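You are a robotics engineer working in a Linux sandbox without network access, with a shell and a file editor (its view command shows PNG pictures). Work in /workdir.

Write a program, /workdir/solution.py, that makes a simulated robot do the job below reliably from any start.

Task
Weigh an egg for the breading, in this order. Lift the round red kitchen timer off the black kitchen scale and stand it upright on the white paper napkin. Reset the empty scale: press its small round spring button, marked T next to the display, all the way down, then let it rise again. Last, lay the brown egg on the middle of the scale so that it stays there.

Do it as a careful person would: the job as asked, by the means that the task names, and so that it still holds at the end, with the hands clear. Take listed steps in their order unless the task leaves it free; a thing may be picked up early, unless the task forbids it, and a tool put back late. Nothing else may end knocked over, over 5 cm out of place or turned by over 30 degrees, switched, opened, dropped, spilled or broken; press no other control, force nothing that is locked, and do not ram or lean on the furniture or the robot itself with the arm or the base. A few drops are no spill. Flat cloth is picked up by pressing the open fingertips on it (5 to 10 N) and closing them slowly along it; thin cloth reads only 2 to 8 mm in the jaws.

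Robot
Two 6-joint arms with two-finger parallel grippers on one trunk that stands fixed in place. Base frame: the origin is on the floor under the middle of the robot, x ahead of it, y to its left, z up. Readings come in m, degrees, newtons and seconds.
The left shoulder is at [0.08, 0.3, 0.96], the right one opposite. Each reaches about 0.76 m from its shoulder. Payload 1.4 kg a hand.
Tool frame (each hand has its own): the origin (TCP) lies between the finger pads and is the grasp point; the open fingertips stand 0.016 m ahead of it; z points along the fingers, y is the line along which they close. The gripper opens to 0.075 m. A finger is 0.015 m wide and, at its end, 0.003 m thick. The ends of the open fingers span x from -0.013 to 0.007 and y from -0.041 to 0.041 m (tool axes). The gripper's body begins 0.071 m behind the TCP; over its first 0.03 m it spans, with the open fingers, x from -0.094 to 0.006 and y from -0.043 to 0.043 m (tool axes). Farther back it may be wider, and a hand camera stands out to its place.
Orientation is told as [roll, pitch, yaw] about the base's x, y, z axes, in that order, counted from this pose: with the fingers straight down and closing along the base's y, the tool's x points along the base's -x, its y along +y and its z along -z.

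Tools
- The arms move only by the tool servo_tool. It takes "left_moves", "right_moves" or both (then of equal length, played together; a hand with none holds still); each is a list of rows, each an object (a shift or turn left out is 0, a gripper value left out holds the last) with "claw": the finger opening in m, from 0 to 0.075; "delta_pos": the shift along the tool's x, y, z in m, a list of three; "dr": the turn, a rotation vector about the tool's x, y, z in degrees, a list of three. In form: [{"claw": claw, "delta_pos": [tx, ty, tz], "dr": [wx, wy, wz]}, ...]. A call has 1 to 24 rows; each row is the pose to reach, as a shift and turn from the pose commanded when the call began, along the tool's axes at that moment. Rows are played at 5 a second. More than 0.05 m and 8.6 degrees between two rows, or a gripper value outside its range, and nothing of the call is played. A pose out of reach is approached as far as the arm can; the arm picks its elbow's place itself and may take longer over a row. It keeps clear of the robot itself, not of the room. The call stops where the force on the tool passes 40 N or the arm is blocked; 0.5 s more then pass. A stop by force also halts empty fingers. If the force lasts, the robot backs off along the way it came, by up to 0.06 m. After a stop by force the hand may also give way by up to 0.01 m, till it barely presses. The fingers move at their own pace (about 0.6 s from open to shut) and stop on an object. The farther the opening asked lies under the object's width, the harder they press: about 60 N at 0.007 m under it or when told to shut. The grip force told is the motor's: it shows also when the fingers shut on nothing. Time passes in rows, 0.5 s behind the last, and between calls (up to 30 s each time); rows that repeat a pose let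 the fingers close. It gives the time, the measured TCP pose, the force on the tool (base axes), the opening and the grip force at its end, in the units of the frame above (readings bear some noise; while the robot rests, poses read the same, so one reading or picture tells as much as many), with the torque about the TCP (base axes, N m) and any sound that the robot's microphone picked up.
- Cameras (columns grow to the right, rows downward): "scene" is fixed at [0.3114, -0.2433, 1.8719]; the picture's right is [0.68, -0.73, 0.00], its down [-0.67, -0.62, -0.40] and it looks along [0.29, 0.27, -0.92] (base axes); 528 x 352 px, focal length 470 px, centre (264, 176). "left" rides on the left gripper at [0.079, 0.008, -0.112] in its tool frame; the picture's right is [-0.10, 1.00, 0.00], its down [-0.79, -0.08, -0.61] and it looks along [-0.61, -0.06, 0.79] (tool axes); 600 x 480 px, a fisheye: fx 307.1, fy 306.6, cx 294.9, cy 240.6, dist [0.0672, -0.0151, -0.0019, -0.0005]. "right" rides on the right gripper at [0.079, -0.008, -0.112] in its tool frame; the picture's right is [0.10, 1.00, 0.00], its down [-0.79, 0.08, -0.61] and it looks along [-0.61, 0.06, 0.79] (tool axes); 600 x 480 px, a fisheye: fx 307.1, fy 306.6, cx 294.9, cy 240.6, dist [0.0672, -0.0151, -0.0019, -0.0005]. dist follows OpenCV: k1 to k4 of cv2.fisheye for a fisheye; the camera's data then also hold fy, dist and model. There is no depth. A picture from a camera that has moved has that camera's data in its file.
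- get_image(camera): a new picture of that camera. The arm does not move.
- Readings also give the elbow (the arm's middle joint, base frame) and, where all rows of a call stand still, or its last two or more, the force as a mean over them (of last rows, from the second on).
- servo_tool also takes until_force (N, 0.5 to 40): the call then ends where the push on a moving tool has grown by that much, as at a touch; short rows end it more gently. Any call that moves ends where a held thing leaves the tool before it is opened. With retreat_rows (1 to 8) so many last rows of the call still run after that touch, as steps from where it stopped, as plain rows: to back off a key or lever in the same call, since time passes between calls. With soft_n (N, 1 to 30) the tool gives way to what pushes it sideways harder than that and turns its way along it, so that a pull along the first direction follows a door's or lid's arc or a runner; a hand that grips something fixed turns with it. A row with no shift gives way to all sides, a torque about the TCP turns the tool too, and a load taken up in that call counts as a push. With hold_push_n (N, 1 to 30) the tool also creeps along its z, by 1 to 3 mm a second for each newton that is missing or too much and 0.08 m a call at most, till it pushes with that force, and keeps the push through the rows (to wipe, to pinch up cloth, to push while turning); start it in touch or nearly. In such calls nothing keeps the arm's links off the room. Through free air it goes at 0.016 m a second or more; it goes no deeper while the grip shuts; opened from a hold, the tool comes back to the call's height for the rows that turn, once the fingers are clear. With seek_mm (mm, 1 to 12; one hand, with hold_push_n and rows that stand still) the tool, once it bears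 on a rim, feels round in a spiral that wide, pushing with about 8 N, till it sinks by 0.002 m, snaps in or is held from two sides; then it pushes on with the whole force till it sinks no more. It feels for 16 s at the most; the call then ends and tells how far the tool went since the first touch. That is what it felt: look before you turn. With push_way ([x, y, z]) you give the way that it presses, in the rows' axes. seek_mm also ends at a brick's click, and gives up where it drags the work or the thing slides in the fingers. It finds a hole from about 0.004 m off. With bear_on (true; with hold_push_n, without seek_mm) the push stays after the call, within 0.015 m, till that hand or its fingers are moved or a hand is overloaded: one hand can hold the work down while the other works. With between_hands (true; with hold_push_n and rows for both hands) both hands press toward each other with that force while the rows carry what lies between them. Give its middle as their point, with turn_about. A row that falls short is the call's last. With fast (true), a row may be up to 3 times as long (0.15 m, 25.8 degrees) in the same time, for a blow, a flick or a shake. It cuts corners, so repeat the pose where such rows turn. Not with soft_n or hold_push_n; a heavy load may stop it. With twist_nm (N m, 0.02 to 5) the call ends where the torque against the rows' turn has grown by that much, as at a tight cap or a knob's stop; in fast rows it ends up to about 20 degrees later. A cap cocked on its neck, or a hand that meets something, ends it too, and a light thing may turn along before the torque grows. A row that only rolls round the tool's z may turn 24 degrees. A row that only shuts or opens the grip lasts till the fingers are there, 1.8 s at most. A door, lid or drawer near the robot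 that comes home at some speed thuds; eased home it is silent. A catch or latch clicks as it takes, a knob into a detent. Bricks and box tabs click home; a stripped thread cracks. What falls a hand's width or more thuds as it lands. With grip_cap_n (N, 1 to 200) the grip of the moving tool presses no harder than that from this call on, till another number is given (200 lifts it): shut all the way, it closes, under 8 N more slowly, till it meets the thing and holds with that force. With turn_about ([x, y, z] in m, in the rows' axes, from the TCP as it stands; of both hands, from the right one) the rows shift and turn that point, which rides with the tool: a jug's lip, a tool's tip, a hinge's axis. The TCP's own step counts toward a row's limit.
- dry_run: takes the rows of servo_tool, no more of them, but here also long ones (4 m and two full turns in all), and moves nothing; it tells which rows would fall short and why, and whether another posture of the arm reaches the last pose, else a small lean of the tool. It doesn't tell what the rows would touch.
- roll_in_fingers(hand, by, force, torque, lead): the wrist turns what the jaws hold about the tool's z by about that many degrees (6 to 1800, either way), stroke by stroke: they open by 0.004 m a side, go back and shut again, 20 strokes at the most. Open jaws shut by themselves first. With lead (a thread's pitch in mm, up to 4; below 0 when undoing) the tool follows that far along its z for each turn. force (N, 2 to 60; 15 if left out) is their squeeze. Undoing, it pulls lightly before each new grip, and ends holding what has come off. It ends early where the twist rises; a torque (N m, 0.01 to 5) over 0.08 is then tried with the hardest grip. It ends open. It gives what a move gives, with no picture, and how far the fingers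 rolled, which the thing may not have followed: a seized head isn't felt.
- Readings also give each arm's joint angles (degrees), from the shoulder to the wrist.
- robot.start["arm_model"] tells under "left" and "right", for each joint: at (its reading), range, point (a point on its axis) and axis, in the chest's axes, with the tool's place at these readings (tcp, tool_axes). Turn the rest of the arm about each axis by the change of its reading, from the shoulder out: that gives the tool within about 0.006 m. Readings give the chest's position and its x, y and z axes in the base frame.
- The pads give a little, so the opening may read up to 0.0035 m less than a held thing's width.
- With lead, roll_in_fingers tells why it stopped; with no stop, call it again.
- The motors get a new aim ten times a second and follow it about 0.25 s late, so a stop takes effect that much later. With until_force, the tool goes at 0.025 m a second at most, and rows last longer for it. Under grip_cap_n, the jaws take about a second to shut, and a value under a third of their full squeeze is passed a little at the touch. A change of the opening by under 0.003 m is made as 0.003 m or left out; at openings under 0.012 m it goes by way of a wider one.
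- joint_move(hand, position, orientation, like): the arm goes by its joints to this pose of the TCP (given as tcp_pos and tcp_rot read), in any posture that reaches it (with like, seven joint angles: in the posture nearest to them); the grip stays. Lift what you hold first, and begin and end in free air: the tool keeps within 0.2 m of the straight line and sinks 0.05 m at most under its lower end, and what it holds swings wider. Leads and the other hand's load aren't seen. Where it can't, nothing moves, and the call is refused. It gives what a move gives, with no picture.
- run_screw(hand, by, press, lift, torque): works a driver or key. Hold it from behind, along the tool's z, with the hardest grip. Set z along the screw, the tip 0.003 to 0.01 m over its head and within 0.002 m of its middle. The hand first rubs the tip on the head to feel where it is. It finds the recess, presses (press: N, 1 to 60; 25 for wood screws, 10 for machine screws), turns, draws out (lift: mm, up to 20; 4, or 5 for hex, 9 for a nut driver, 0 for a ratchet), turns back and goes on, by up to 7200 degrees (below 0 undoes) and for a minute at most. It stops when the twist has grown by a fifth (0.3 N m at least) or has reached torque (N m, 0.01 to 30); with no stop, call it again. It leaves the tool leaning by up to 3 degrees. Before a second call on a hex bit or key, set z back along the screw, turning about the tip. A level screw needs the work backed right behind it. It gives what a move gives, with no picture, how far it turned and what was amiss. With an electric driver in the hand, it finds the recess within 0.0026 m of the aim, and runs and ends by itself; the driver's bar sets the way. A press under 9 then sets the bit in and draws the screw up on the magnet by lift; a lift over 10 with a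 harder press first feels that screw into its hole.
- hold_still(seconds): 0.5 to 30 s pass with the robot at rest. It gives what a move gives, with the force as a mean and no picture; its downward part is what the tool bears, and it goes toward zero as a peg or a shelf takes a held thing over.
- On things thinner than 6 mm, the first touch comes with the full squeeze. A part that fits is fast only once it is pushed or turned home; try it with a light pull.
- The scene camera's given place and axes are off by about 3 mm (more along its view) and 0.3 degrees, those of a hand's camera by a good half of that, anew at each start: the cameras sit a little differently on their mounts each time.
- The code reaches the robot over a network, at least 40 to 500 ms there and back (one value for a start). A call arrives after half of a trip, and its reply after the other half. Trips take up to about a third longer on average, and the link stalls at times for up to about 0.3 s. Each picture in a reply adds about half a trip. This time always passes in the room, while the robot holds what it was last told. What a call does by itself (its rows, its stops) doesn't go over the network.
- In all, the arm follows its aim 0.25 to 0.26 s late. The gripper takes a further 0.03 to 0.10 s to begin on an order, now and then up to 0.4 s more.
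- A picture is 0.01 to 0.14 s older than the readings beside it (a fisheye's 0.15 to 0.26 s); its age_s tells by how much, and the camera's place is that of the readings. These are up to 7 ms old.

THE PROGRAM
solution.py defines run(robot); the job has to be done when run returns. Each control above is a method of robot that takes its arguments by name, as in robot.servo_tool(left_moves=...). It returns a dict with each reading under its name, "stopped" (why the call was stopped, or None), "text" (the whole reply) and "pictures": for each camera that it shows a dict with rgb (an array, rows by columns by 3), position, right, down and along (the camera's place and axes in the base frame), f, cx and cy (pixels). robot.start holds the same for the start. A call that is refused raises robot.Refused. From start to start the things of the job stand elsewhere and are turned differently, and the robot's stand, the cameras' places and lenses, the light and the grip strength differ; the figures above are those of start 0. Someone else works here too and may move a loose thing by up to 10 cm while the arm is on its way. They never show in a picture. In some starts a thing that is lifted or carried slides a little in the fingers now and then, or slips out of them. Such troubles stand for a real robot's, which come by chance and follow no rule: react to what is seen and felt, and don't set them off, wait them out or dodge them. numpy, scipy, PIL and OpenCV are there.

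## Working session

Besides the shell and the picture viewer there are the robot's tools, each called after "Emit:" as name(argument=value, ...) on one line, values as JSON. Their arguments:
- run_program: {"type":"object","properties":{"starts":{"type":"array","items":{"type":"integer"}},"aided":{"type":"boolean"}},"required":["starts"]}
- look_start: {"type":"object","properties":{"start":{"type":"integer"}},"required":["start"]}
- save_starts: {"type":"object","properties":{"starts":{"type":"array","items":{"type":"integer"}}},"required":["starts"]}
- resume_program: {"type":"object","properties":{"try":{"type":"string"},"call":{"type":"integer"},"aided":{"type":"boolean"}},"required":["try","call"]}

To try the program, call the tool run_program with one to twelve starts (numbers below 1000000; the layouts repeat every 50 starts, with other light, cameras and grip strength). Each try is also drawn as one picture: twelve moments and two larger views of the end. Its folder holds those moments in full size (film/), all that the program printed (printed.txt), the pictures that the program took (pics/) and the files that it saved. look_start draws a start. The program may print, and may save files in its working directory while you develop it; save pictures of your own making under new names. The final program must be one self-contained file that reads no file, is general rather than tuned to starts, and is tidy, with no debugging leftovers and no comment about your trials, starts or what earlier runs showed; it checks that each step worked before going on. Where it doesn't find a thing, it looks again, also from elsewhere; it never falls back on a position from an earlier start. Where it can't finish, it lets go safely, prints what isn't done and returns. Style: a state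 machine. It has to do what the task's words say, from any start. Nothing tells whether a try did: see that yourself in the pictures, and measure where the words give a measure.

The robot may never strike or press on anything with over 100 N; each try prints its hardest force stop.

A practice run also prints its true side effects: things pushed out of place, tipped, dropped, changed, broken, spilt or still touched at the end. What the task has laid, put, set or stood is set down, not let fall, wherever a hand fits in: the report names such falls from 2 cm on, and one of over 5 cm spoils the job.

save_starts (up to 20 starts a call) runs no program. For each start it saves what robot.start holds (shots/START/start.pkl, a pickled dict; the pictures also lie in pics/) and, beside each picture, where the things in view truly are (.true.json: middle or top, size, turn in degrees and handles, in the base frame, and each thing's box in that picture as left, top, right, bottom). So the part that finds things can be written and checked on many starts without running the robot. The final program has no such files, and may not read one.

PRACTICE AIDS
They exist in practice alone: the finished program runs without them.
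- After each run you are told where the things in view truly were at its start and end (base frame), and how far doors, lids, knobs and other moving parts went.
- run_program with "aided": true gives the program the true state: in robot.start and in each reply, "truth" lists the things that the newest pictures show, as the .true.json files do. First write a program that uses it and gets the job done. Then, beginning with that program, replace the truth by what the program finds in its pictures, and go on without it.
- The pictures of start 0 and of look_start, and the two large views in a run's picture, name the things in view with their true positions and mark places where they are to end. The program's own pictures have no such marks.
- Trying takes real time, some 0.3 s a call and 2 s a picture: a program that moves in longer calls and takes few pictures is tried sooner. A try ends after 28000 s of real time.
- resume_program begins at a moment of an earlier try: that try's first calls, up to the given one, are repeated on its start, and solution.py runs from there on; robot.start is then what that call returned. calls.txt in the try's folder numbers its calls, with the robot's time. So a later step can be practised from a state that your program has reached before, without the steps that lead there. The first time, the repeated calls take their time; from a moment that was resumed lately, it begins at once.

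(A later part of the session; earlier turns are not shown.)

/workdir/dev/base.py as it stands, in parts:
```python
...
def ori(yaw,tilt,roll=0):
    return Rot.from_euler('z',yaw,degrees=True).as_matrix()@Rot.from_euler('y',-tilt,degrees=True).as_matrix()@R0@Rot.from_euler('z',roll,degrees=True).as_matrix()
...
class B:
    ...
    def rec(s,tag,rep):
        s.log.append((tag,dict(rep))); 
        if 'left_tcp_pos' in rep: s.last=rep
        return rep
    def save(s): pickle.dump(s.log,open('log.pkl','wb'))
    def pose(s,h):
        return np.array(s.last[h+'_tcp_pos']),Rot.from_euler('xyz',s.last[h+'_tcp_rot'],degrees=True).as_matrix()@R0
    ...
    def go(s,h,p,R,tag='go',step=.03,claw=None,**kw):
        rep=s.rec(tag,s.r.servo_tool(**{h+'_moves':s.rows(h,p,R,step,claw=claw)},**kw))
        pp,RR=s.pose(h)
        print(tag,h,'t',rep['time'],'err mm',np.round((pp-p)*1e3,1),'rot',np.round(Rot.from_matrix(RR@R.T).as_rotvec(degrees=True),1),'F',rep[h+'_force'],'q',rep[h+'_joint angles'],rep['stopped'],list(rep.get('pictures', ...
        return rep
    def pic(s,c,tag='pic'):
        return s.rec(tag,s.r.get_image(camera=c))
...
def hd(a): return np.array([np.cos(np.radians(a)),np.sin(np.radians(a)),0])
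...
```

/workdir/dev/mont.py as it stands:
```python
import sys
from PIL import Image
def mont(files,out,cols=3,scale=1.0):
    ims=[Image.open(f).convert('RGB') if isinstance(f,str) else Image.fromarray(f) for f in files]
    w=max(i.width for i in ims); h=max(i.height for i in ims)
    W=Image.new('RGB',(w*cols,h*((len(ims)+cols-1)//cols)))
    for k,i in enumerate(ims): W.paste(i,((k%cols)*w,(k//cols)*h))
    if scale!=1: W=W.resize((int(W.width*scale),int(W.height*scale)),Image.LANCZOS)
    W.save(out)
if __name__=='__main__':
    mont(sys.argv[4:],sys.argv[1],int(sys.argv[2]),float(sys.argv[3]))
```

Emit:
run_program(starts=[0], aided=true)

```text
start 0: the program ran to its end; ended at 81 s after 99 calls; force stops 0; side effects: timer was dragged, not carried; picture: runs/004_start0/film.png
truly, at the start (base frame, m): kitchen timer middle [0.61, 0.0, 0.935], turned -90.0 degrees; paper napkin middle [0.568, -0.222, 0.901], its own corners [[0.479, -0.19, 0.9], [0.56, -0.316, 0.9], [0.56, -0.316, 0.901], [0.479, -0.19, 0.901]], 54% lying open; kitchen scale tare button middle [0.504, -0.055, 0.919], slid to -0.0 (shut 0.0, open 0.002); egg middle [0.521, 0.318, 0.921], turned 60.0 degrees; kitchen scale pan top [0.608, 0.0, 0.918], turned -90.0 degrees; kitchen scale middle [0.59, 0.0, 0.909], turned -90.0 degrees; small ramekin middle [0.695, 0.475, 0.923], turned -90.0 degrees; dial middle [0.61, 0.0, 0.966], turned to 0.0 degrees (shut 0.0, open 355.0)
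truly, at the end (base frame, m): kitchen timer middle [0.673, -0.033, 0.935], turned -98.0 degrees; paper napkin middle [0.568, -0.222, 0.901], its own corners [[0.479, -0.19, 0.9], [0.56, -0.316, 0.9], [0.56, -0.316, 0.901], [0.479, -0.19, 0.901]], 54% lying open; kitchen scale tare button middle [0.504, -0.055, 0.919], slid to -0.0 (shut 0.0, open 0.002); egg middle [0.62, 0.002, 0.937], turned -33.0 degrees; kitchen scale pan top [0.608, 0.0, 0.918], turned -90.0 degrees; kitchen scale middle [0.59, 0.0, 0.909], turned -90.0 degrees; dial middle [0.673, -0.033, 0.966], turned to 0.0 degrees (shut 0.0, open 355.0); small glass bowl middle [0.814, 0.058, 0.923], turned -90.0 degrees; rectangular dish middle [0.772, 0.253, 0.934], turned -90.0 degrees; fork middle [0.74, 0.395, 0.911], turned -4.0 degrees; teaspoon middle [0.725, -0.43, 0.907], turned -2.0 degrees
truly, parts that move: kitchen scale tare button slides from 0 (shut) to 2 (open) mm: -0 at the start, -0 to 2 on the way, -0 at the end; dial turns from 0 (shut) to 355 (open) degrees: 0 at the start, 0 to 0 on the way, 0 at the end
.8, 0.0, 82.0, 53.4, 132.8, 65.7] None []
settle left t 52.5 err mm [-0.5  0.4 -1.7] rot [0.1 0.2 0.1] F [2.0, -0.7, 1.3] q [11.6, 26.7, 0.0, 83.2, 52.8, 132.3, 64.9] None []
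settle left t 53.3 err mm [-0.7  0.4 -1.8] rot [0.1 0.2 0.1] F [-3.3, 0.7, 0.1] q [11.6, 26.8, 0.0, 83.2, 52.9, 132.3, 64.9] None []
go left t 54.8 err mm [ 1.7 -1.   3.7] rot [ 0.1 -0.2  0.1] F [0.2, -0.5, 1.5] q [7.9, 29.3, 0.0, 85.0, 45.1, 131.1, 60.2] None []
settle left t 55.5 err mm [-0.5  0.  -2. ] rot [ 0.1  0.4 -0.2] F [0.9, -0.8, 1.3] q [7.8, 29.2, 0.0, 86.2, 44.1, 130.8, 59.7] None []
settle left t 56.3 err mm [-0.6  0.1 -3.5] rot [-0.3  0.3 -0.2] F [2.2, -1.0, 1.8] q [7.6, 29.2, 0.0, 86.5, 43.7, 130.5, 59.7] None []
claw 0 0.0413 12.8 [0.5203, 0.318, 0.9181] [-0.2, 0.2, 1.0] None []
go left t 61.3 err mm [ -2.5   0.3 -11.3] rot [-0.1  1.6 -0.2] F [-1.5, 0.8, -3.2] q [7.6, 28.8, 0.0, 81.1, 50.7, 130.5, 59.6] None []
go left t 65.3 err mm [ 1.6  4.6 14.8] rot [ 0.  -1.1  0.9] F [-12.9, 7.2, -4.6] q [28.5, 54.7, 0.0, 36.5, 42.8, 91.0, 0.1] None []
settle left t 66.1 err mm [ 0.8 -0.   2.3] rot [ 0.1 -0.4 -0. ] F [7.1, -3.8, 2.6] q [28.7, 55.7, 0.0, 37.2, 41.8, 90.2, -0.2] None []
settle left t 66.9 err mm [-0.4  0.1 -2.4] rot [ 0.1  0.3 -0.2] F [2.1, -1.6, 0.4] q [28.7, 55.8, 0.0, 37.7, 41.8, 89.9, -0.1] None []
shift [0, 0, -0.003] -> [0.6072, -0.0006, 0.9485] [0.0, -44.6, -28.9] F [2.4, -1.1, 1.3] 0.0413 None ["left joints allow a turn about the tool's z of"]
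shift [0, 0, -0.003] -> [0.6069, -0.0005, 0.9443] [0.0, -44.4, -28.9] F [3.2, -1.2, 0.8] 0.0413 None ["left joints allow a turn about the tool's z of"]
shift [0, 0, -0.003] -> [0.6071, -0.0005, 0.9382] [0.0, -44.2, -28.9] F [5.5, -3.2, 3.0] 0.0413 None ["left joints allow a turn about the tool's z of"]
shift [0, 0, -0.003] -> [0.6095, -0.0014, 0.9379] [0.0, -44.8, -28.9] F [6.7, -3.3, 1.5] 0.0413 None ["left joints allow a turn about the tool's z of"]
shift [0, 0, -0.003] -> [0.6103, -0.002, 0.9382] [0.0, -45.4, -28.9] F [7.5, -3.3, 4.1] 0.0413 None ["left joints allow a turn about the tool's z of"]
shift [0, 0, -0.003] -> [0.6107, -0.0024, 0.9382] [0.0, -45.7, -28.9] F [12.9, -6.7, 3.5] 0.0413 None ["left joints allow a turn about the tool's z of"]
claw 0.05 0.0502 0.0 [0.6111, -0.0019, 0.9381] [2.2, -1.5, 1.0] None []
claw 0.075 0.0749 0.1 [0.611, -0.002, 0.9381] [3.0, -1.4, 0.9] None []
go left t 76.9 err mm [ 1.4 -2.3 -7.5] rot [ 0.1  0.4 -0.4] F [9.5, -4.1, 2.6] q [28.7, 31.4, 0.0, 70.5, 33.5, 89.6, -0.2] None []
```

```bash
cd /workdir && cat runs/004_start0/printed.txt | cut -c1-175 | sed 's/\["[a-z ]*tool.*//' | head -52; python3 dev/mont.py pics/a.png 4 0.75 $(ls runs/004_start0/pics/*_right.png | sed -n '4,19p')
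```

```text
up right t 1.6 err mm [-1.9 -0.3 -1.2] rot [0. 0. 0.] F [-1.2, 0.4, -1.7] q [0.2, 4.3, 0.0, 88.9, 86.7, 90.4, -0.3] None []
up left t 3.1 err mm [-1.9 -0.2 -2.3] rot [-0.   0.2 -0.1] F [-5.0, -0.1, -4.6] q [-0.2, 4.4, 0.0, 89.1, 86.6, 89.6, -0.2] None []
tilt 45.5
go right t 5.9 err mm [-1.5 -1.7  2.8] rot [ 0.2  0.2 -0.5] F [-10.0, -5.3, -5.7] q [28.4, 30.1, 0.0, 56.5, 58.6, 89.9, 0.4] None []
go right t 7.4 err mm [2.8 1.3 5.6] rot [ 0.1 -0.4  0.1] F [-3.3, -1.6, 1.4] q [28.6, 33.4, 0.0, 72.2, 28.5, 89.9, -0.2] None []
go right t 8.3 err mm [-3.2 -1.6 -8.7] rot [-0.4  0.7  0.1] F [-5.6, -1.8, 0.0] q [28.6, 38.4, 0.0, 70.7, 26.2, 89.9, -0.1] None []
settle right t 9.0 err mm [3.6 2.4 6.8] rot [ 0.4 -0.9  0.1] F [-6.2, -3.0, -1.9] q [28.7, 38.6, 0.0, 68.0, 26.9, 90.1, -0.1] None []
settle right t 9.8 err mm [1.2 0.5 0.9] rot [ 0.  -0.2  0.1] F [-2.1, -1.4, 1.3] q [28.6, 38.6, 0.0, 68.7, 26.9, 90.0, -0.1] None []
go right t 11.5 err mm [-3.4 -2.1 -3.3] rot [-0.3  0.5  0. ] F [-11.0, -5.9, -2.5] q [28.6, 53.5, 0.0, 45.9, 35.6, 90.0, -0.1] None []
settle right t 12.2 err mm [-0.3  0.   0.2] rot [-0.2  0.2  0. ] F [-7.0, -4.0, -1.7] q [28.6, 54.8, 0.0, 42.9, 37.0, 90.0, -0.1] None []
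claw 0 0.0 11.8 [0.6119, 0.0011, 0.9355] [4.8, 2.8, 1.5] None []
go right t 18.0 err mm [-0.7  0.1  1.5] rot [-0.   0.1 -0. ] F [-12.1, -6.4, -2.5] q [28.7, 55.6, 0.0, 37.9, 41.2, 90.0, 0.1] None []
go right t 21.3 err mm [ 1.   1.6 -6.6] rot [-0.1  0.9  0.1] F [6.2, 1.0, -0.6] q [8.9, 24.8, 0.0, 90.6, 20.0, 90.0, 0.1] None []
go right t 22.6 err mm [ 0.2 -0.5  1.3] rot [ 0.1  0.  -0.2] F [8.1, 1.0, 0.3] q [8.7, 24.6, 0.0, 94.3, 15.6, 90.0, 0.1] None []
shift [0, 0, -0.003] -> [0.5688, -0.2222, 0.9333] [0.1, -45.7, 8.6] F [3.9, 0.4, 0.7] 0.0 None 
shift [0, 0, -0.003] -> [0.5683, -0.2223, 0.9311] [0.1, -45.8, 8.6] F [4.7, 0.6, 0.3] 0.0 None 
shift [0, 0, -0.003] -> [0.5684, -0.2225, 0.9291] [0.1, -45.9, 8.6] F [3.0, -0.4, 1.9] 0.0 None 
shift [0, 0, -0.003] -> [0.5684, -0.2224, 0.9279] [0.1, -46.1, 8.6] F [3.3, 1.5, 1.9] 0.0 None 
shift [0, 0, -0.003] -> [0.5682, -0.2223, 0.9258] [0.1, -46.2, 8.6] F [1.5, -0.1, 2.4] 0.0 None 
shift [0, 0, -0.003] -> [0.5682, -0.2224, 0.9248] [0.1, -46.5, 8.6] F [0.2, 0.2, 0.4] 0.0 None 
claw 0.075 0.0749 0.0 [0.5683, -0.2224, 0.923] [-2.7, 0.1, -0.2] None []
go right t 30.6 err mm [ 4.2  0.2 -3.2] rot [ 0.1 -0.2 -0.1] F [4.0, 1.6, 0.7] q [8.6, 6.3, 0.0, 107.8, 20.3, 89.9, 0.0] None []
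tilt 21.0
go right t 32.8 err mm [-3.8 -1.6  2.4] rot [-0.2  0.2 -0. ] F [-9.6, -5.7, -4.0] q [29.0, 36.5, 0.0, 54.3, 68.4, 90.2, 0.1] None []
go right t 33.9 err mm [-1.5  1.3  1.6] rot [0.  0.1 0. ] F [-12.1, -7.2, -4.8] q [29.1, 45.9, 0.0, 45.5, 67.7, 90.0, 0.2] None []
settle right t 34.6 err mm [ 0.5  0.8 -0.3] rot [ 0.1 -0.  -0.2] F [-3.7, -2.3, -0.2] q [28.9, 45.9, 0.0, 45.9, 67.0, 90.0, 0.2] None []
go right t 35.5 err mm [ 0.3  0.3 -3.9] rot [-0.2  0.5  0.1] F [7.5, 5.2, 3.1] q [28.9, 45.6, 0.0, 50.4, 63.4, 89.9, -0.1] None []
settle right t 36.3 err mm [-0.1 -0.6 -3.7] rot [-0.2  0.4  0. ] F [0.4, 0.1, 0.8] q [28.8, 45.3, 0.0, 51.0, 63.1, 90.0, -0.1] None []
settle right t 37.1 err mm [-0.5 -0.  -2.1] rot [-0.1 -0.   0.1] F [0.0, -0.2, -0.5] q [29.0, 44.7, 0.0, 51.7, 62.5, 90.1, -0.1] None []
shift [0, 0, -0.003] -> [0.4986, -0.0575, 0.9382] [-0.1, -21.0, 29.0] F [6.7, 3.6, 2.7] 0.0 None 
shift [0, 0, -0.003] -> [0.4988, -0.0577, 0.938] [-0.1, -21.2, 29.0] F [6.1, 3.5, 2.5] 0.0 None 
shift [0, 0, -0.003] -> [0.4986, -0.0576, 0.9369] [-0.1, -21.5, 29.0] F [4.7, 2.7, 4.2] 0.0 None 
shift [0, 0, -0.003] -> [0.499, -0.0583, 0.9358] [0.0, -21.6, 28.9] F [-1.2, -0.6, 2.0] 0.0 None 
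shift [0, 0, -0.003] -> [0.499, -0.0582, 0.9359] [0.0, -21.7, 28.9] F [6.1, 3.4, 5.3] 0.0 None 
shift [0, 0, -0.003] -> [0.4989, -0.0581, 0.9357] [-0.1, -22.0, 28.9] F [6.1, 3.3, 5.4] 0.0 None 
shift [0, 0, -0.003] -> [0.4989, -0.0582, 0.9355] [0.0, -22.2, 28.9] F [5.1, 2.7, 6.9] 0.0 None 
time: 43.2
left_tcp_pos: [0.3049, 0.2996, 1.0289]
left_tcp_rot: [-0.4, -0.1, -0.1]
left_force: [-1.7, -0.4, -1.6]
left_ft_torque: [-0.01, -0.02, -0.03]
left_opening: 0.0749
left_gripper_force: 0.1
left_joint angles: [-0.1, 4.4, 0.0, 88.8, 86.7, 89.6, -0.2]
left_elbow: [0.1, 0.3, 1.2229]
right_tcp_pos: [0.4989, -0.0582, 0.9355]
right_tcp_rot: [0.0, -22.2, 28.9]
right_force: [5.1, 2.7, 6.9]
right_ft_torque: [-0.06, 0.02, -0.02]
right_opening: 0.0
right_gripper_force: 11.8
right_joint angles: [28.9, 42.9, 0.0, 56.1, 58.9, 90.0, 0.0]
```

View /workdir/pics/a.png

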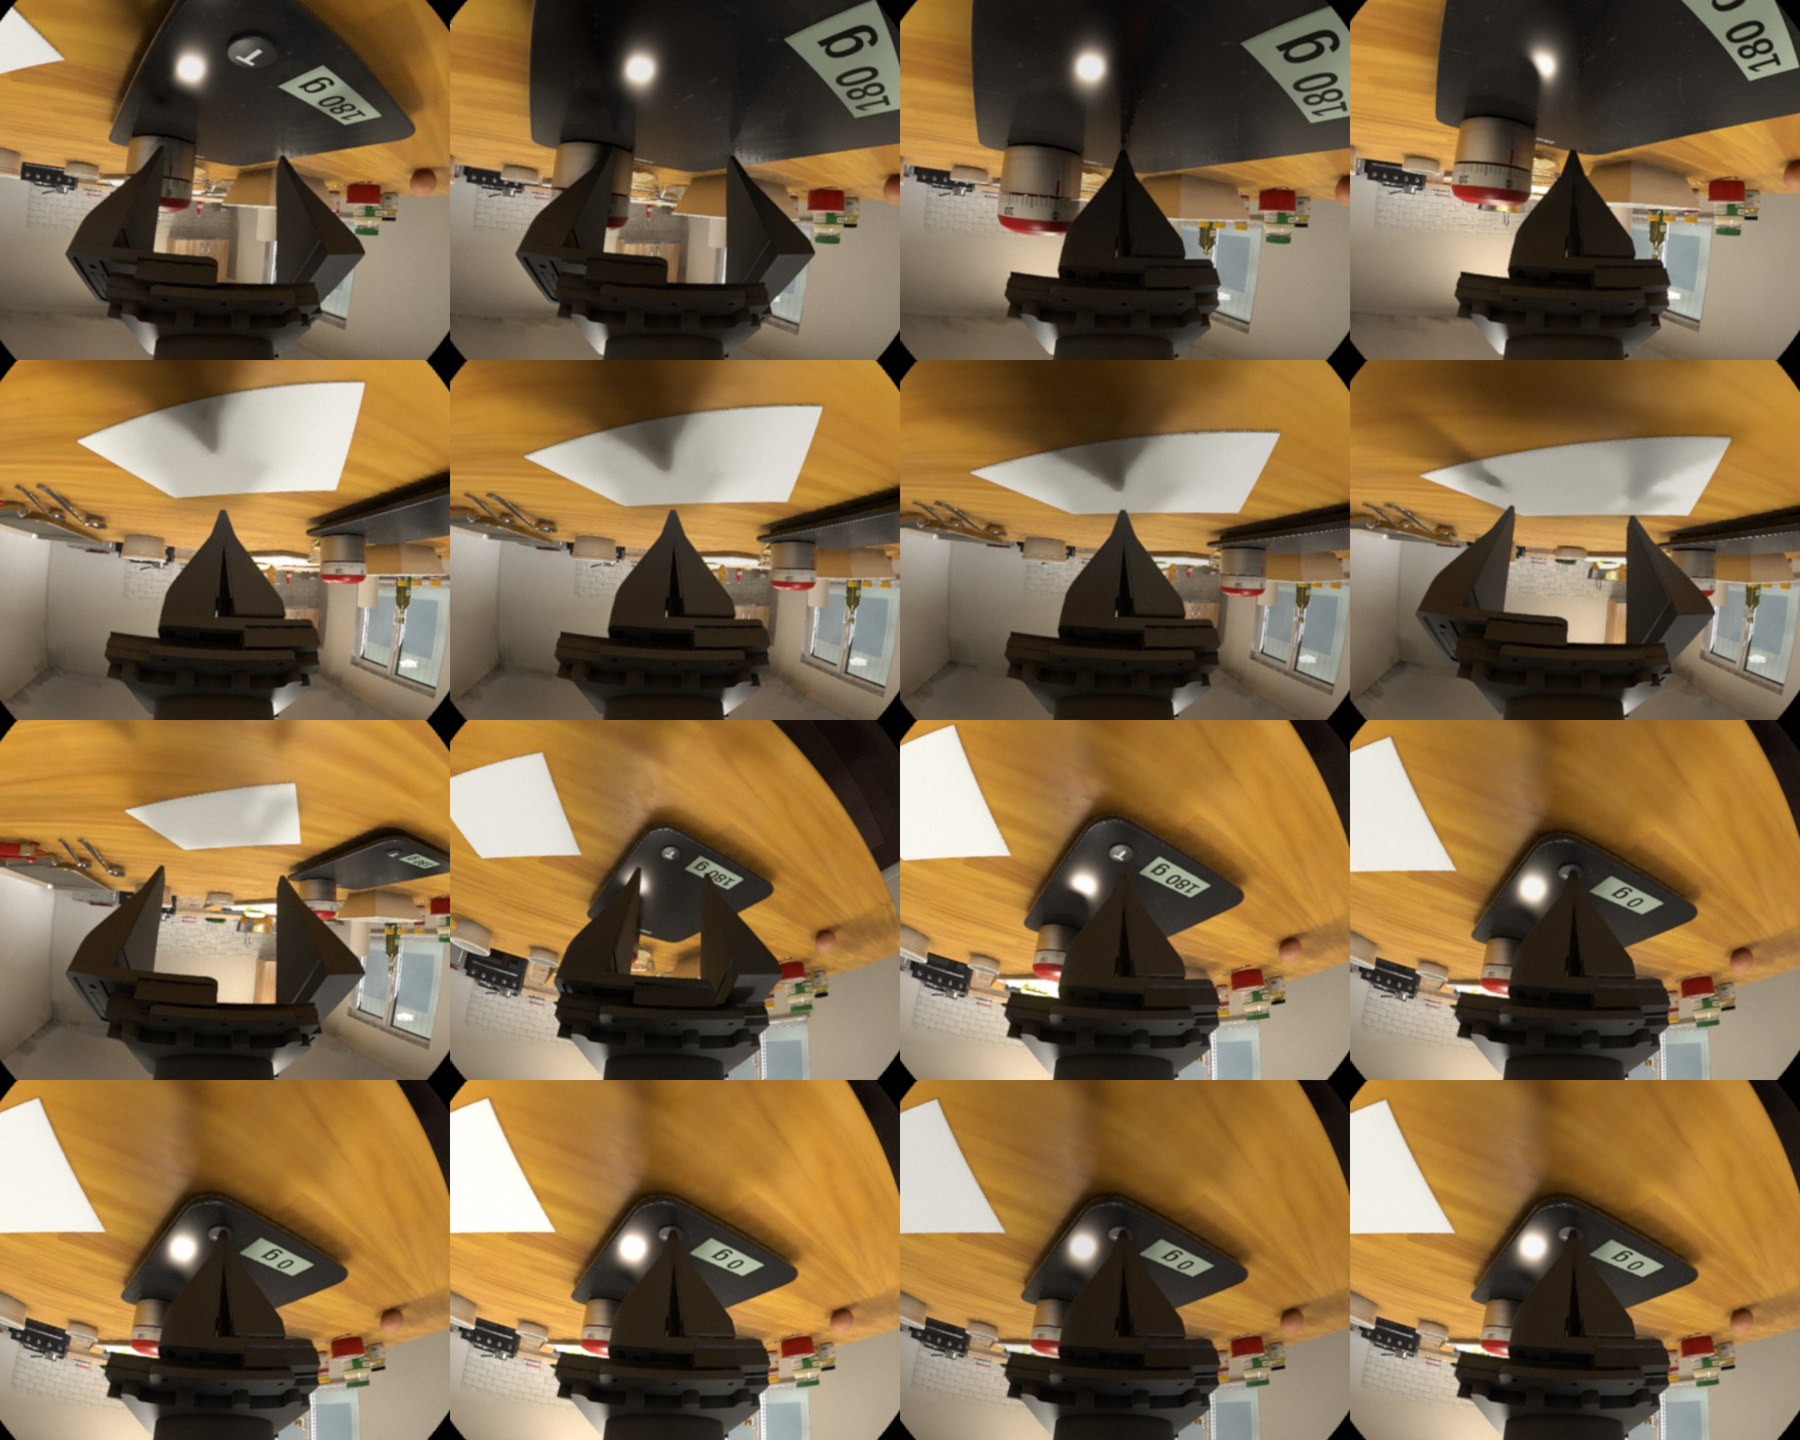

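```bash
cd /workdir && python3 - <<'EOF'
import pickle
L=pickle.load(open('runs/004_start0/log.pkl','rb'))
prev={}
for i,(t,r) in enumerate(L):
    for th in r.get('truth',[]):
        if th['name'] in('kitchen timer','egg','kitchen scale tare button'):
            v=(th['centre'],th.get('yaw'),th.get('tilt'),th.get('now'))
            if prev.get(th['name'])!=v: print(i,t,r.get('time'),th['name'],v); prev[th['name']]=v
    for l in r['text'].split('\n'):
        if not any(l.startswith(k) for k in ('left','right','time','chest','taken')): print('   TEXT',i,l)
EOF
python3 dev/mont.py pics/a.png 4 0.75 $(ls runs/004_start0/pics/*_right.png | sed -n '2,3p') $(ls runs/004_start0/pics/*_left.png | sed -n '2,7p;9,11p;13p;15,17p') $(ls runs/004_start0/pics/*_scene.png | tail -1)
```

```text
0 start 0.0 kitchen timer ([0.61, 0.0, 0.935], -90.0, 0, None)
0 start 0.0 kitchen scale tare button ([0.504, -0.055, 0.919], None, None, -0.0)
0 start 0.0 egg ([0.521, 0.318, 0.921], 60.0, 0, None)
5 go 7.4 kitchen timer ([0.653, -0.036, 0.935], -88.0, 0, None)
11 go 11.5 kitchen timer ([0.67, -0.033, 0.935], -96.0, 0, None)
12 settle 12.2 kitchen timer ([0.673, -0.033, 0.935], -98.0, 0, None)
39 go 35.5 kitchen scale tare button ([0.504, -0.055, 0.919], None, None, 0.0005)
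   TEXT 39 heard: click
40 settle 36.3 kitchen scale tare button ([0.504, -0.055, 0.919], None, None, 0.0002)
41 settle 37.1 kitchen scale tare button ([0.504, -0.055, 0.919], None, None, -0.0)
43 shift 38.0 kitchen scale tare button ([0.504, -0.055, 0.919], None, None, 0.0004)
45 shift 38.8 kitchen scale tare button ([0.504, -0.055, 0.918], None, None, 0.0006)
47 shift 39.7 kitchen scale tare button ([0.504, -0.055, 0.918], None, None, 0.0014)
   TEXT 47 heard: click
49 shift 40.6 kitchen scale tare button ([0.504, -0.055, 0.917], None, None, 0.002)
57 shift 44.6 kitchen scale tare button ([0.504, -0.055, 0.919], None, None, -0.0)
73 go 61.3 egg ([0.519, 0.318, 0.947], 60.0, 1, None)
75 go 65.3 egg ([0.61, 0.006, 0.97], -27.0, 1, None)
76 settle 66.1 egg ([0.609, 0.002, 0.957], -28.0, 1, None)
77 settle 66.9 egg ([0.608, 0.002, 0.953], -28.0, 0, None)
79 shift 67.8 egg ([0.608, 0.002, 0.949], -28.0, 0, None)
81 shift 68.6 egg ([0.607, 0.002, 0.945], -28.0, 0, None)
83 shift 69.5 egg ([0.607, 0.002, 0.939], -28.0, 1, None)
85 shift 70.4 egg ([0.61, 0.0, 0.939], -28.0, 0, None)
87 shift 71.2 egg ([0.61, 0.0, 0.939], -28.0, 1, None)
89 shift 72.2 egg ([0.611, 0.0, 0.939], -28.0, 1, None)
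91 claw 73.9 egg ([0.618, 0.0, 0.938], -31.0, 18, None)
93 claw 75.4 egg ([0.62, 0.002, 0.937], -33.0, 25, None)
```

View /workdir/pics/a.png

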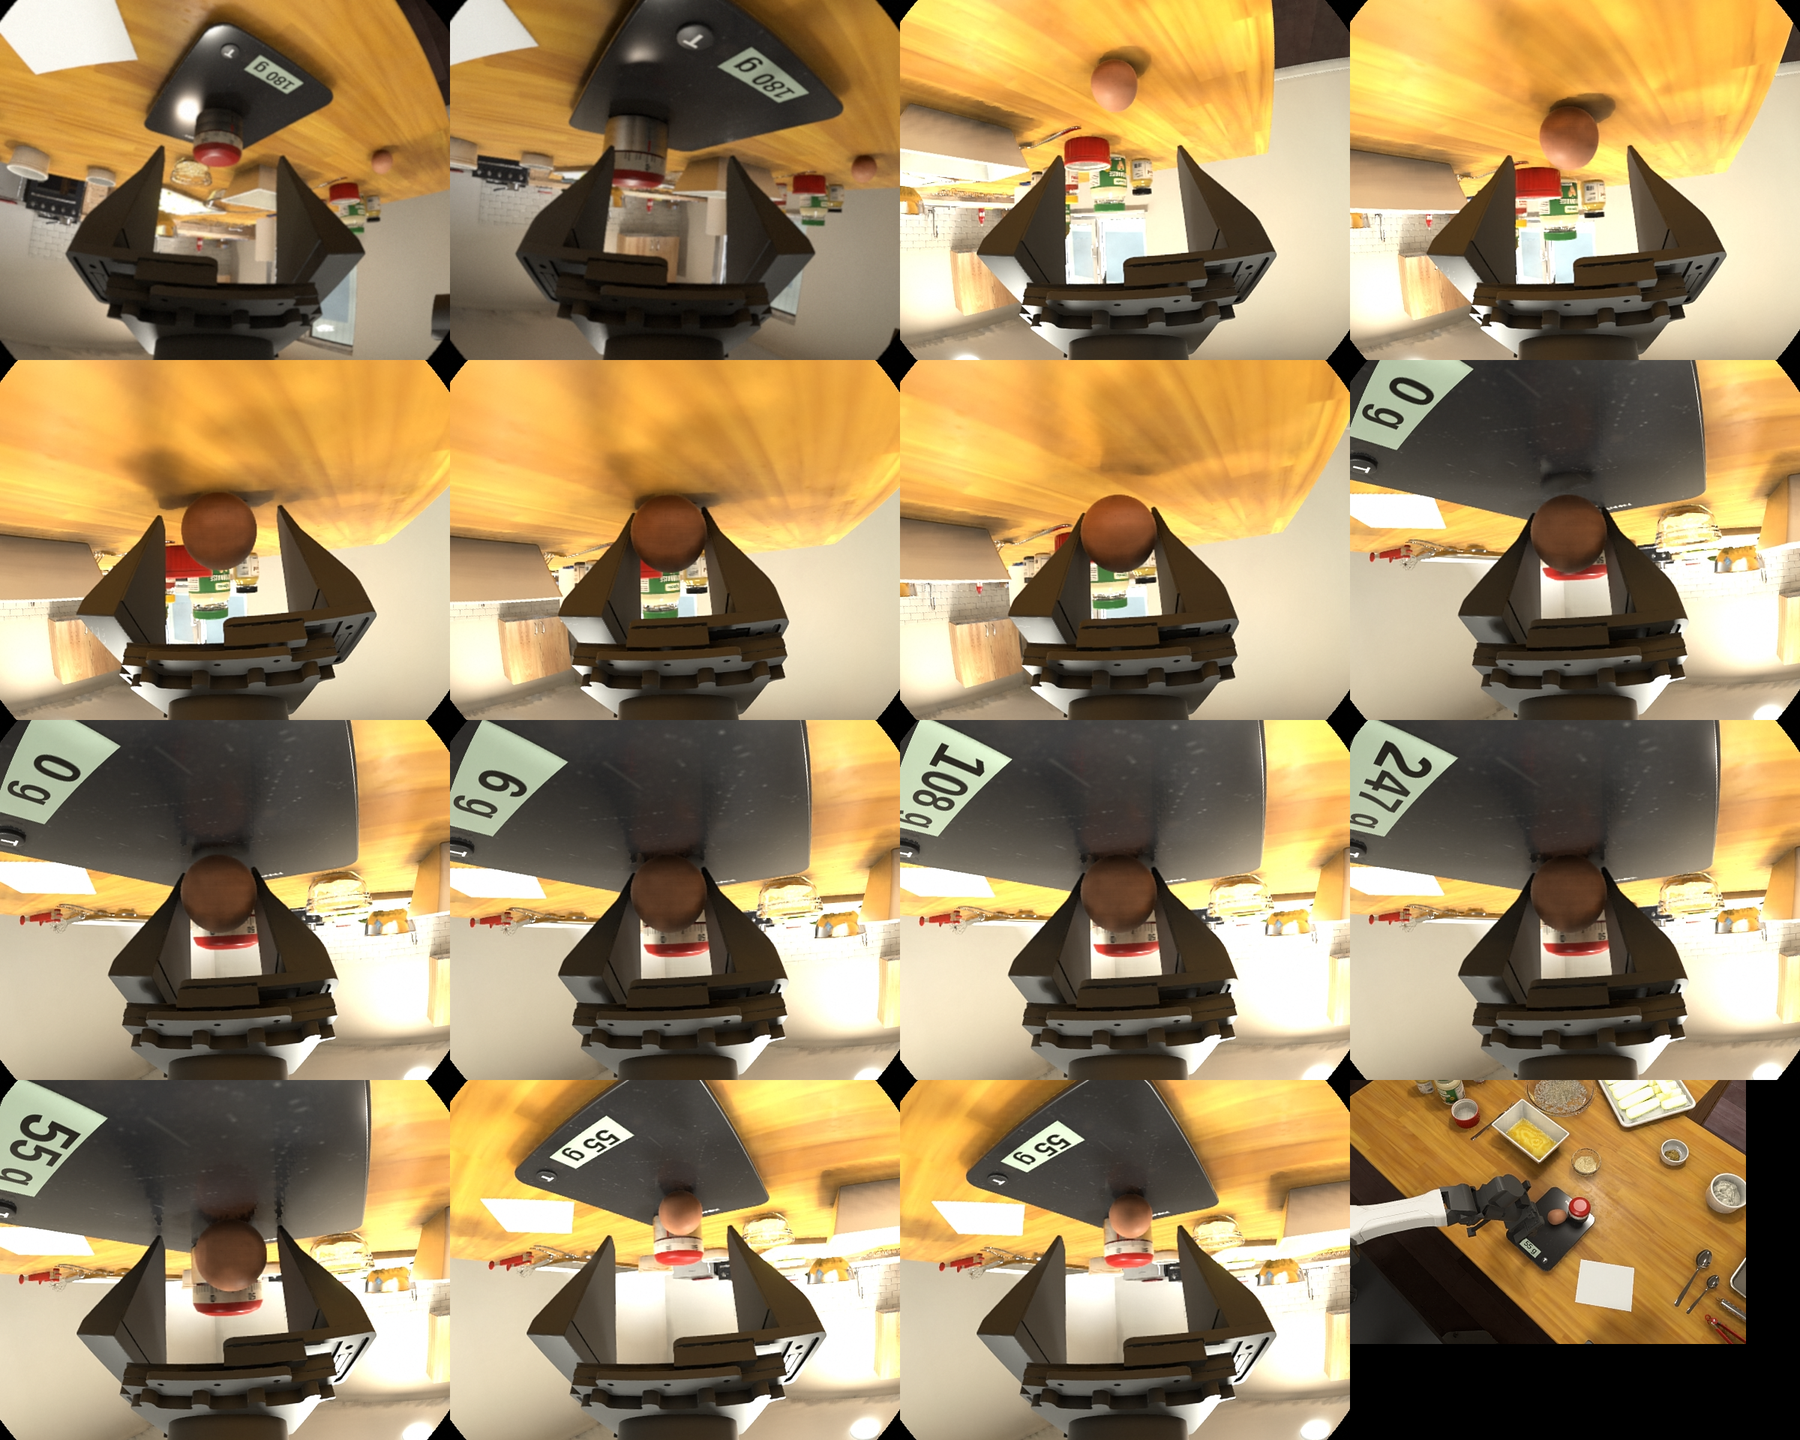

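```bash
cd /workdir && cat dev/base.py > solution.py; cat >> solution.py <<'EOF'
def run(robot):
    b=B(robot); h='right'
    cmd=list(b.pose(h)); data=[]
    def mv(p,R,step=.03,hold=0):
        d=cmd[1].T@(p-cmd[0]); w=Rot.from_matrix(cmd[1].T@R).as_rotvec(degrees=True)
        n=int(min(22,max(1,np.ceil(np.linalg.norm(d)/step),np.ceil(np.linalg.norm(w)/7))))
        rows=[{'delta_pos':list(map(float,d*(i+1)/n)),'dr':list(map(float,w*(i+1)/n))} for i in range(n)]
        rows+=[rows[-1]]*hold
        rep=b.rec('mv',robot.servo_tool(right_moves=rows)); cmd[0]=p.copy(); cmd[1]=R.copy()
        data.append((p.copy(),R.copy(),n,hold,{k:v for k,v in rep.items() if k not in('truth','text','pictures')}))
    try:
        p=cmd[0].copy(); p[2]=1.03; mv(p,cmd[1])
        P=np.array([.58,-.25,.99]); R=ori(5,45); mv(P+.04*Z,R); mv(P,R)
        for ax in (Z,hd(5),hd(95)):
            for s in (1,-1,-1,1):
                for i in range(5): P=P+s*.003*ax; mv(P,R)
        rng=np.random.default_rng(1); P0=P.copy()
        for i in range(30):
            P=P0+rng.uniform(-1,1,3)*[.06,.06,.025]; R=ori(5+rng.uniform(-5,5),47+rng.uniform(-4,4)); mv(P,R,step=[.03,.01][i%2])
            if i%3==0: mv(P,R,hold=4)
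        mv(np.array([.55,-.06,1.06]),ori(25,50))
        p,Rl=b.pose('left'); p[2]=1.03; b.go('left',p,Rl)
        b.go('left',np.array([.40,.06,1.0]),ori(-80,45)); b.pic('left')
    finally:
        b.save(); pickle.dump(data,open('data.pkl','wb'))
EOF
```

```text
(no output)
```

Emit:
run_program(starts=[0,3])

```text
start 0: the program ran to its end; ended at 119 s after 107 calls; force stops 0; side effects: none; picture: runs/005_start0/film.png
truly, at the start (base frame, m): kitchen timer middle [0.61, 0.0, 0.935], turned -90.0 degrees; paper napkin middle [0.568, -0.222, 0.901], its own corners [[0.479, -0.19, 0.9], [0.56, -0.316, 0.9], [0.56, -0.316, 0.901], [0.479, -0.19, 0.901]], 54% lying open; kitchen scale tare button middle [0.504, -0.055, 0.919], slid to -0.0 (shut 0.0, open 0.002); egg middle [0.521, 0.318, 0.921], turned 60.0 degrees; kitchen scale pan top [0.608, 0.0, 0.918], turned -90.0 degrees; kitchen scale middle [0.59, 0.0, 0.909], turned -90.0 degrees; small ramekin middle [0.695, 0.475, 0.923], turned -90.0 degrees; dial middle [0.61, 0.0, 0.966], turned to 0.0 degrees (shut 0.0, open 355.0)
truly, at the end (base frame, m): kitchen timer middle [0.61, 0.0, 0.935], turned -90.0 degrees; paper napkin middle [0.568, -0.222, 0.901], its own corners [[0.479, -0.19, 0.9], [0.56, -0.316, 0.9], [0.56, -0.316, 0.901], [0.479, -0.19, 0.901]], 54% lying open; kitchen scale tare button middle [0.504, -0.055, 0.919], slid to -0.0 (shut 0.0, open 0.002); egg middle [0.521, 0.318, 0.921], turned 60.0 degrees; kitchen scale pan top [0.608, 0.0, 0.918], turned -90.0 degrees; dial middle [0.61, 0.0, 0.966], turned to 0.0 degrees (shut 0.0, open 355.0); kitchen scale middle [0.59, 0.0, 0.909], turned -90.0 degrees; small glass bowl middle [0.814, 0.058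, 0.923], turned -90.0 degrees; rectangular dish middle [0.772, 0.253, 0.934], turned -90.0 degrees; spoon middle [0.745, -0.385, 0.909], turned 6.0 degrees; teaspoon middle [0.725, -0.43, 0.907], turned -2.0 degrees
truly, parts that move: kitchen scale tare button slides from 0 (shut) to 2 (open) mm: -0 at the start, -0 to -0 on the way, -0 at the end; dial turns from 0 (shut) to 355 (open) degrees: 0 at the start, 0 to 0 on the way, 0 at the end
go left t 115.4 err mm [-0.6 -0.4 -1.2] rot [0. 0. 0.] F [-3.9, -0.9, -3.7] q [-0.2, 4.6, 0.0, 88.7, 86.8, 89.6, -0.2] None []
go left t 118.5 err mm [-1.2  4.7 -0.2] rot [0.6 0.5 0.6] F [-4.6, 2.4, -1.8] q [25.1, 10.7, 0.0, 94.3, 45.5, 55.3, -44.6] None []

start 3: the program ran to its end; ended at 132 s after 107 calls; force stops 0; side effects: none; picture: runs/005_start3/film.png
truly, at the start (base frame, m): kitchen timer middle [0.56, 0.0, 0.935], turned -90.0 degrees; paper napkin middle [0.518, -0.222, 0.901], its own corners [[0.429, -0.19, 0.9], [0.51, -0.316, 0.9], [0.51, -0.316, 0.901], [0.429, -0.19, 0.901]], 54% lying open; kitchen scale tare button middle [0.454, -0.055, 0.919], slid to -0.0 (shut 0.0, open 0.002); egg middle [0.521, 0.133, 0.921], turned 55.0 degrees; kitchen scale pan top [0.558, 0.0, 0.918], turned -90.0 degrees; dial middle [0.56, 0.0, 0.966], turned to 0.0 degrees (shut 0.0, open 355.0); kitchen scale middle [0.54, 0.0, 0.909], turned -90.0 degrees; small ramekin middle [0.645, 0.475, 0.923], turned -90.0 degrees; rectangular dish middle [0.722, 0.253, 0.934], turned -90.0 degrees; fork middle [0.69, 0.395, 0.911], turned -4.0 degrees; tongs middle [0.639, -0.612, 0.915], turned -92.0 degrees
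truly, at the end (base frame, m): kitchen timer middle [0.56, 0.0, 0.935], turned -90.0 degrees; paper napkin middle [0.518, -0.222, 0.901], its own corners [[0.429, -0.19, 0.9], [0.51, -0.316, 0.9], [0.51, -0.316, 0.901], [0.429, -0.19, 0.901]], 54% lying open; kitchen scale tare button middle [0.454, -0.055, 0.919], slid to -0.0 (shut 0.0, open 0.002); egg middle [0.521, 0.133, 0.921], turned 55.0 degrees; kitchen scale pan top [0.558, 0.0, 0.918], turned -90.0 degrees; dial middle [0.56, 0.0, 0.966], turned to 0.0 degrees (shut 0.0, open 355.0); kitchen scale middle [0.54, 0.0, 0.909], turned -90.0 degrees; small glass bowl middle [0.764, 0.058, 0.923], turned -90.0 degrees; rectangular dish middle [0.722, 0.253, 0.934], turned -90.0 degrees; spoon middle [0.695, -0.385, 0.909], turned 6.0 degrees; teaspoon middle [0.675, -0.43, 0.907], turned -2.0 degrees
truly, parts that move: kitchen scale tare button slides from 0 (shut) to 2 (open) mm: -0 at the start, -0 to -0 on the way, -0 at the end; dial turns from 0 (shut) to 355 (open) degrees: 0 at the start, 0 to 0 on the way, 0 at the end
go left t 128.0 err mm [ 0.3 -0.2  0.5] rot [0.  0.1 0. ] F [3.2, -0.1, 2.4] q [0.3, 4.7, 0.0, 88.1, 86.9, 90.4, -0.2] None []
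go left t 131.3 err mm [-1.6  4.2 -0.9] rot [0.3 0.2 0.8] F [-4.5, 2.9, -2.8] q [25.1, 10.4, 0.0, 95.1, 44.6, 55.2, -44.5] None []
```

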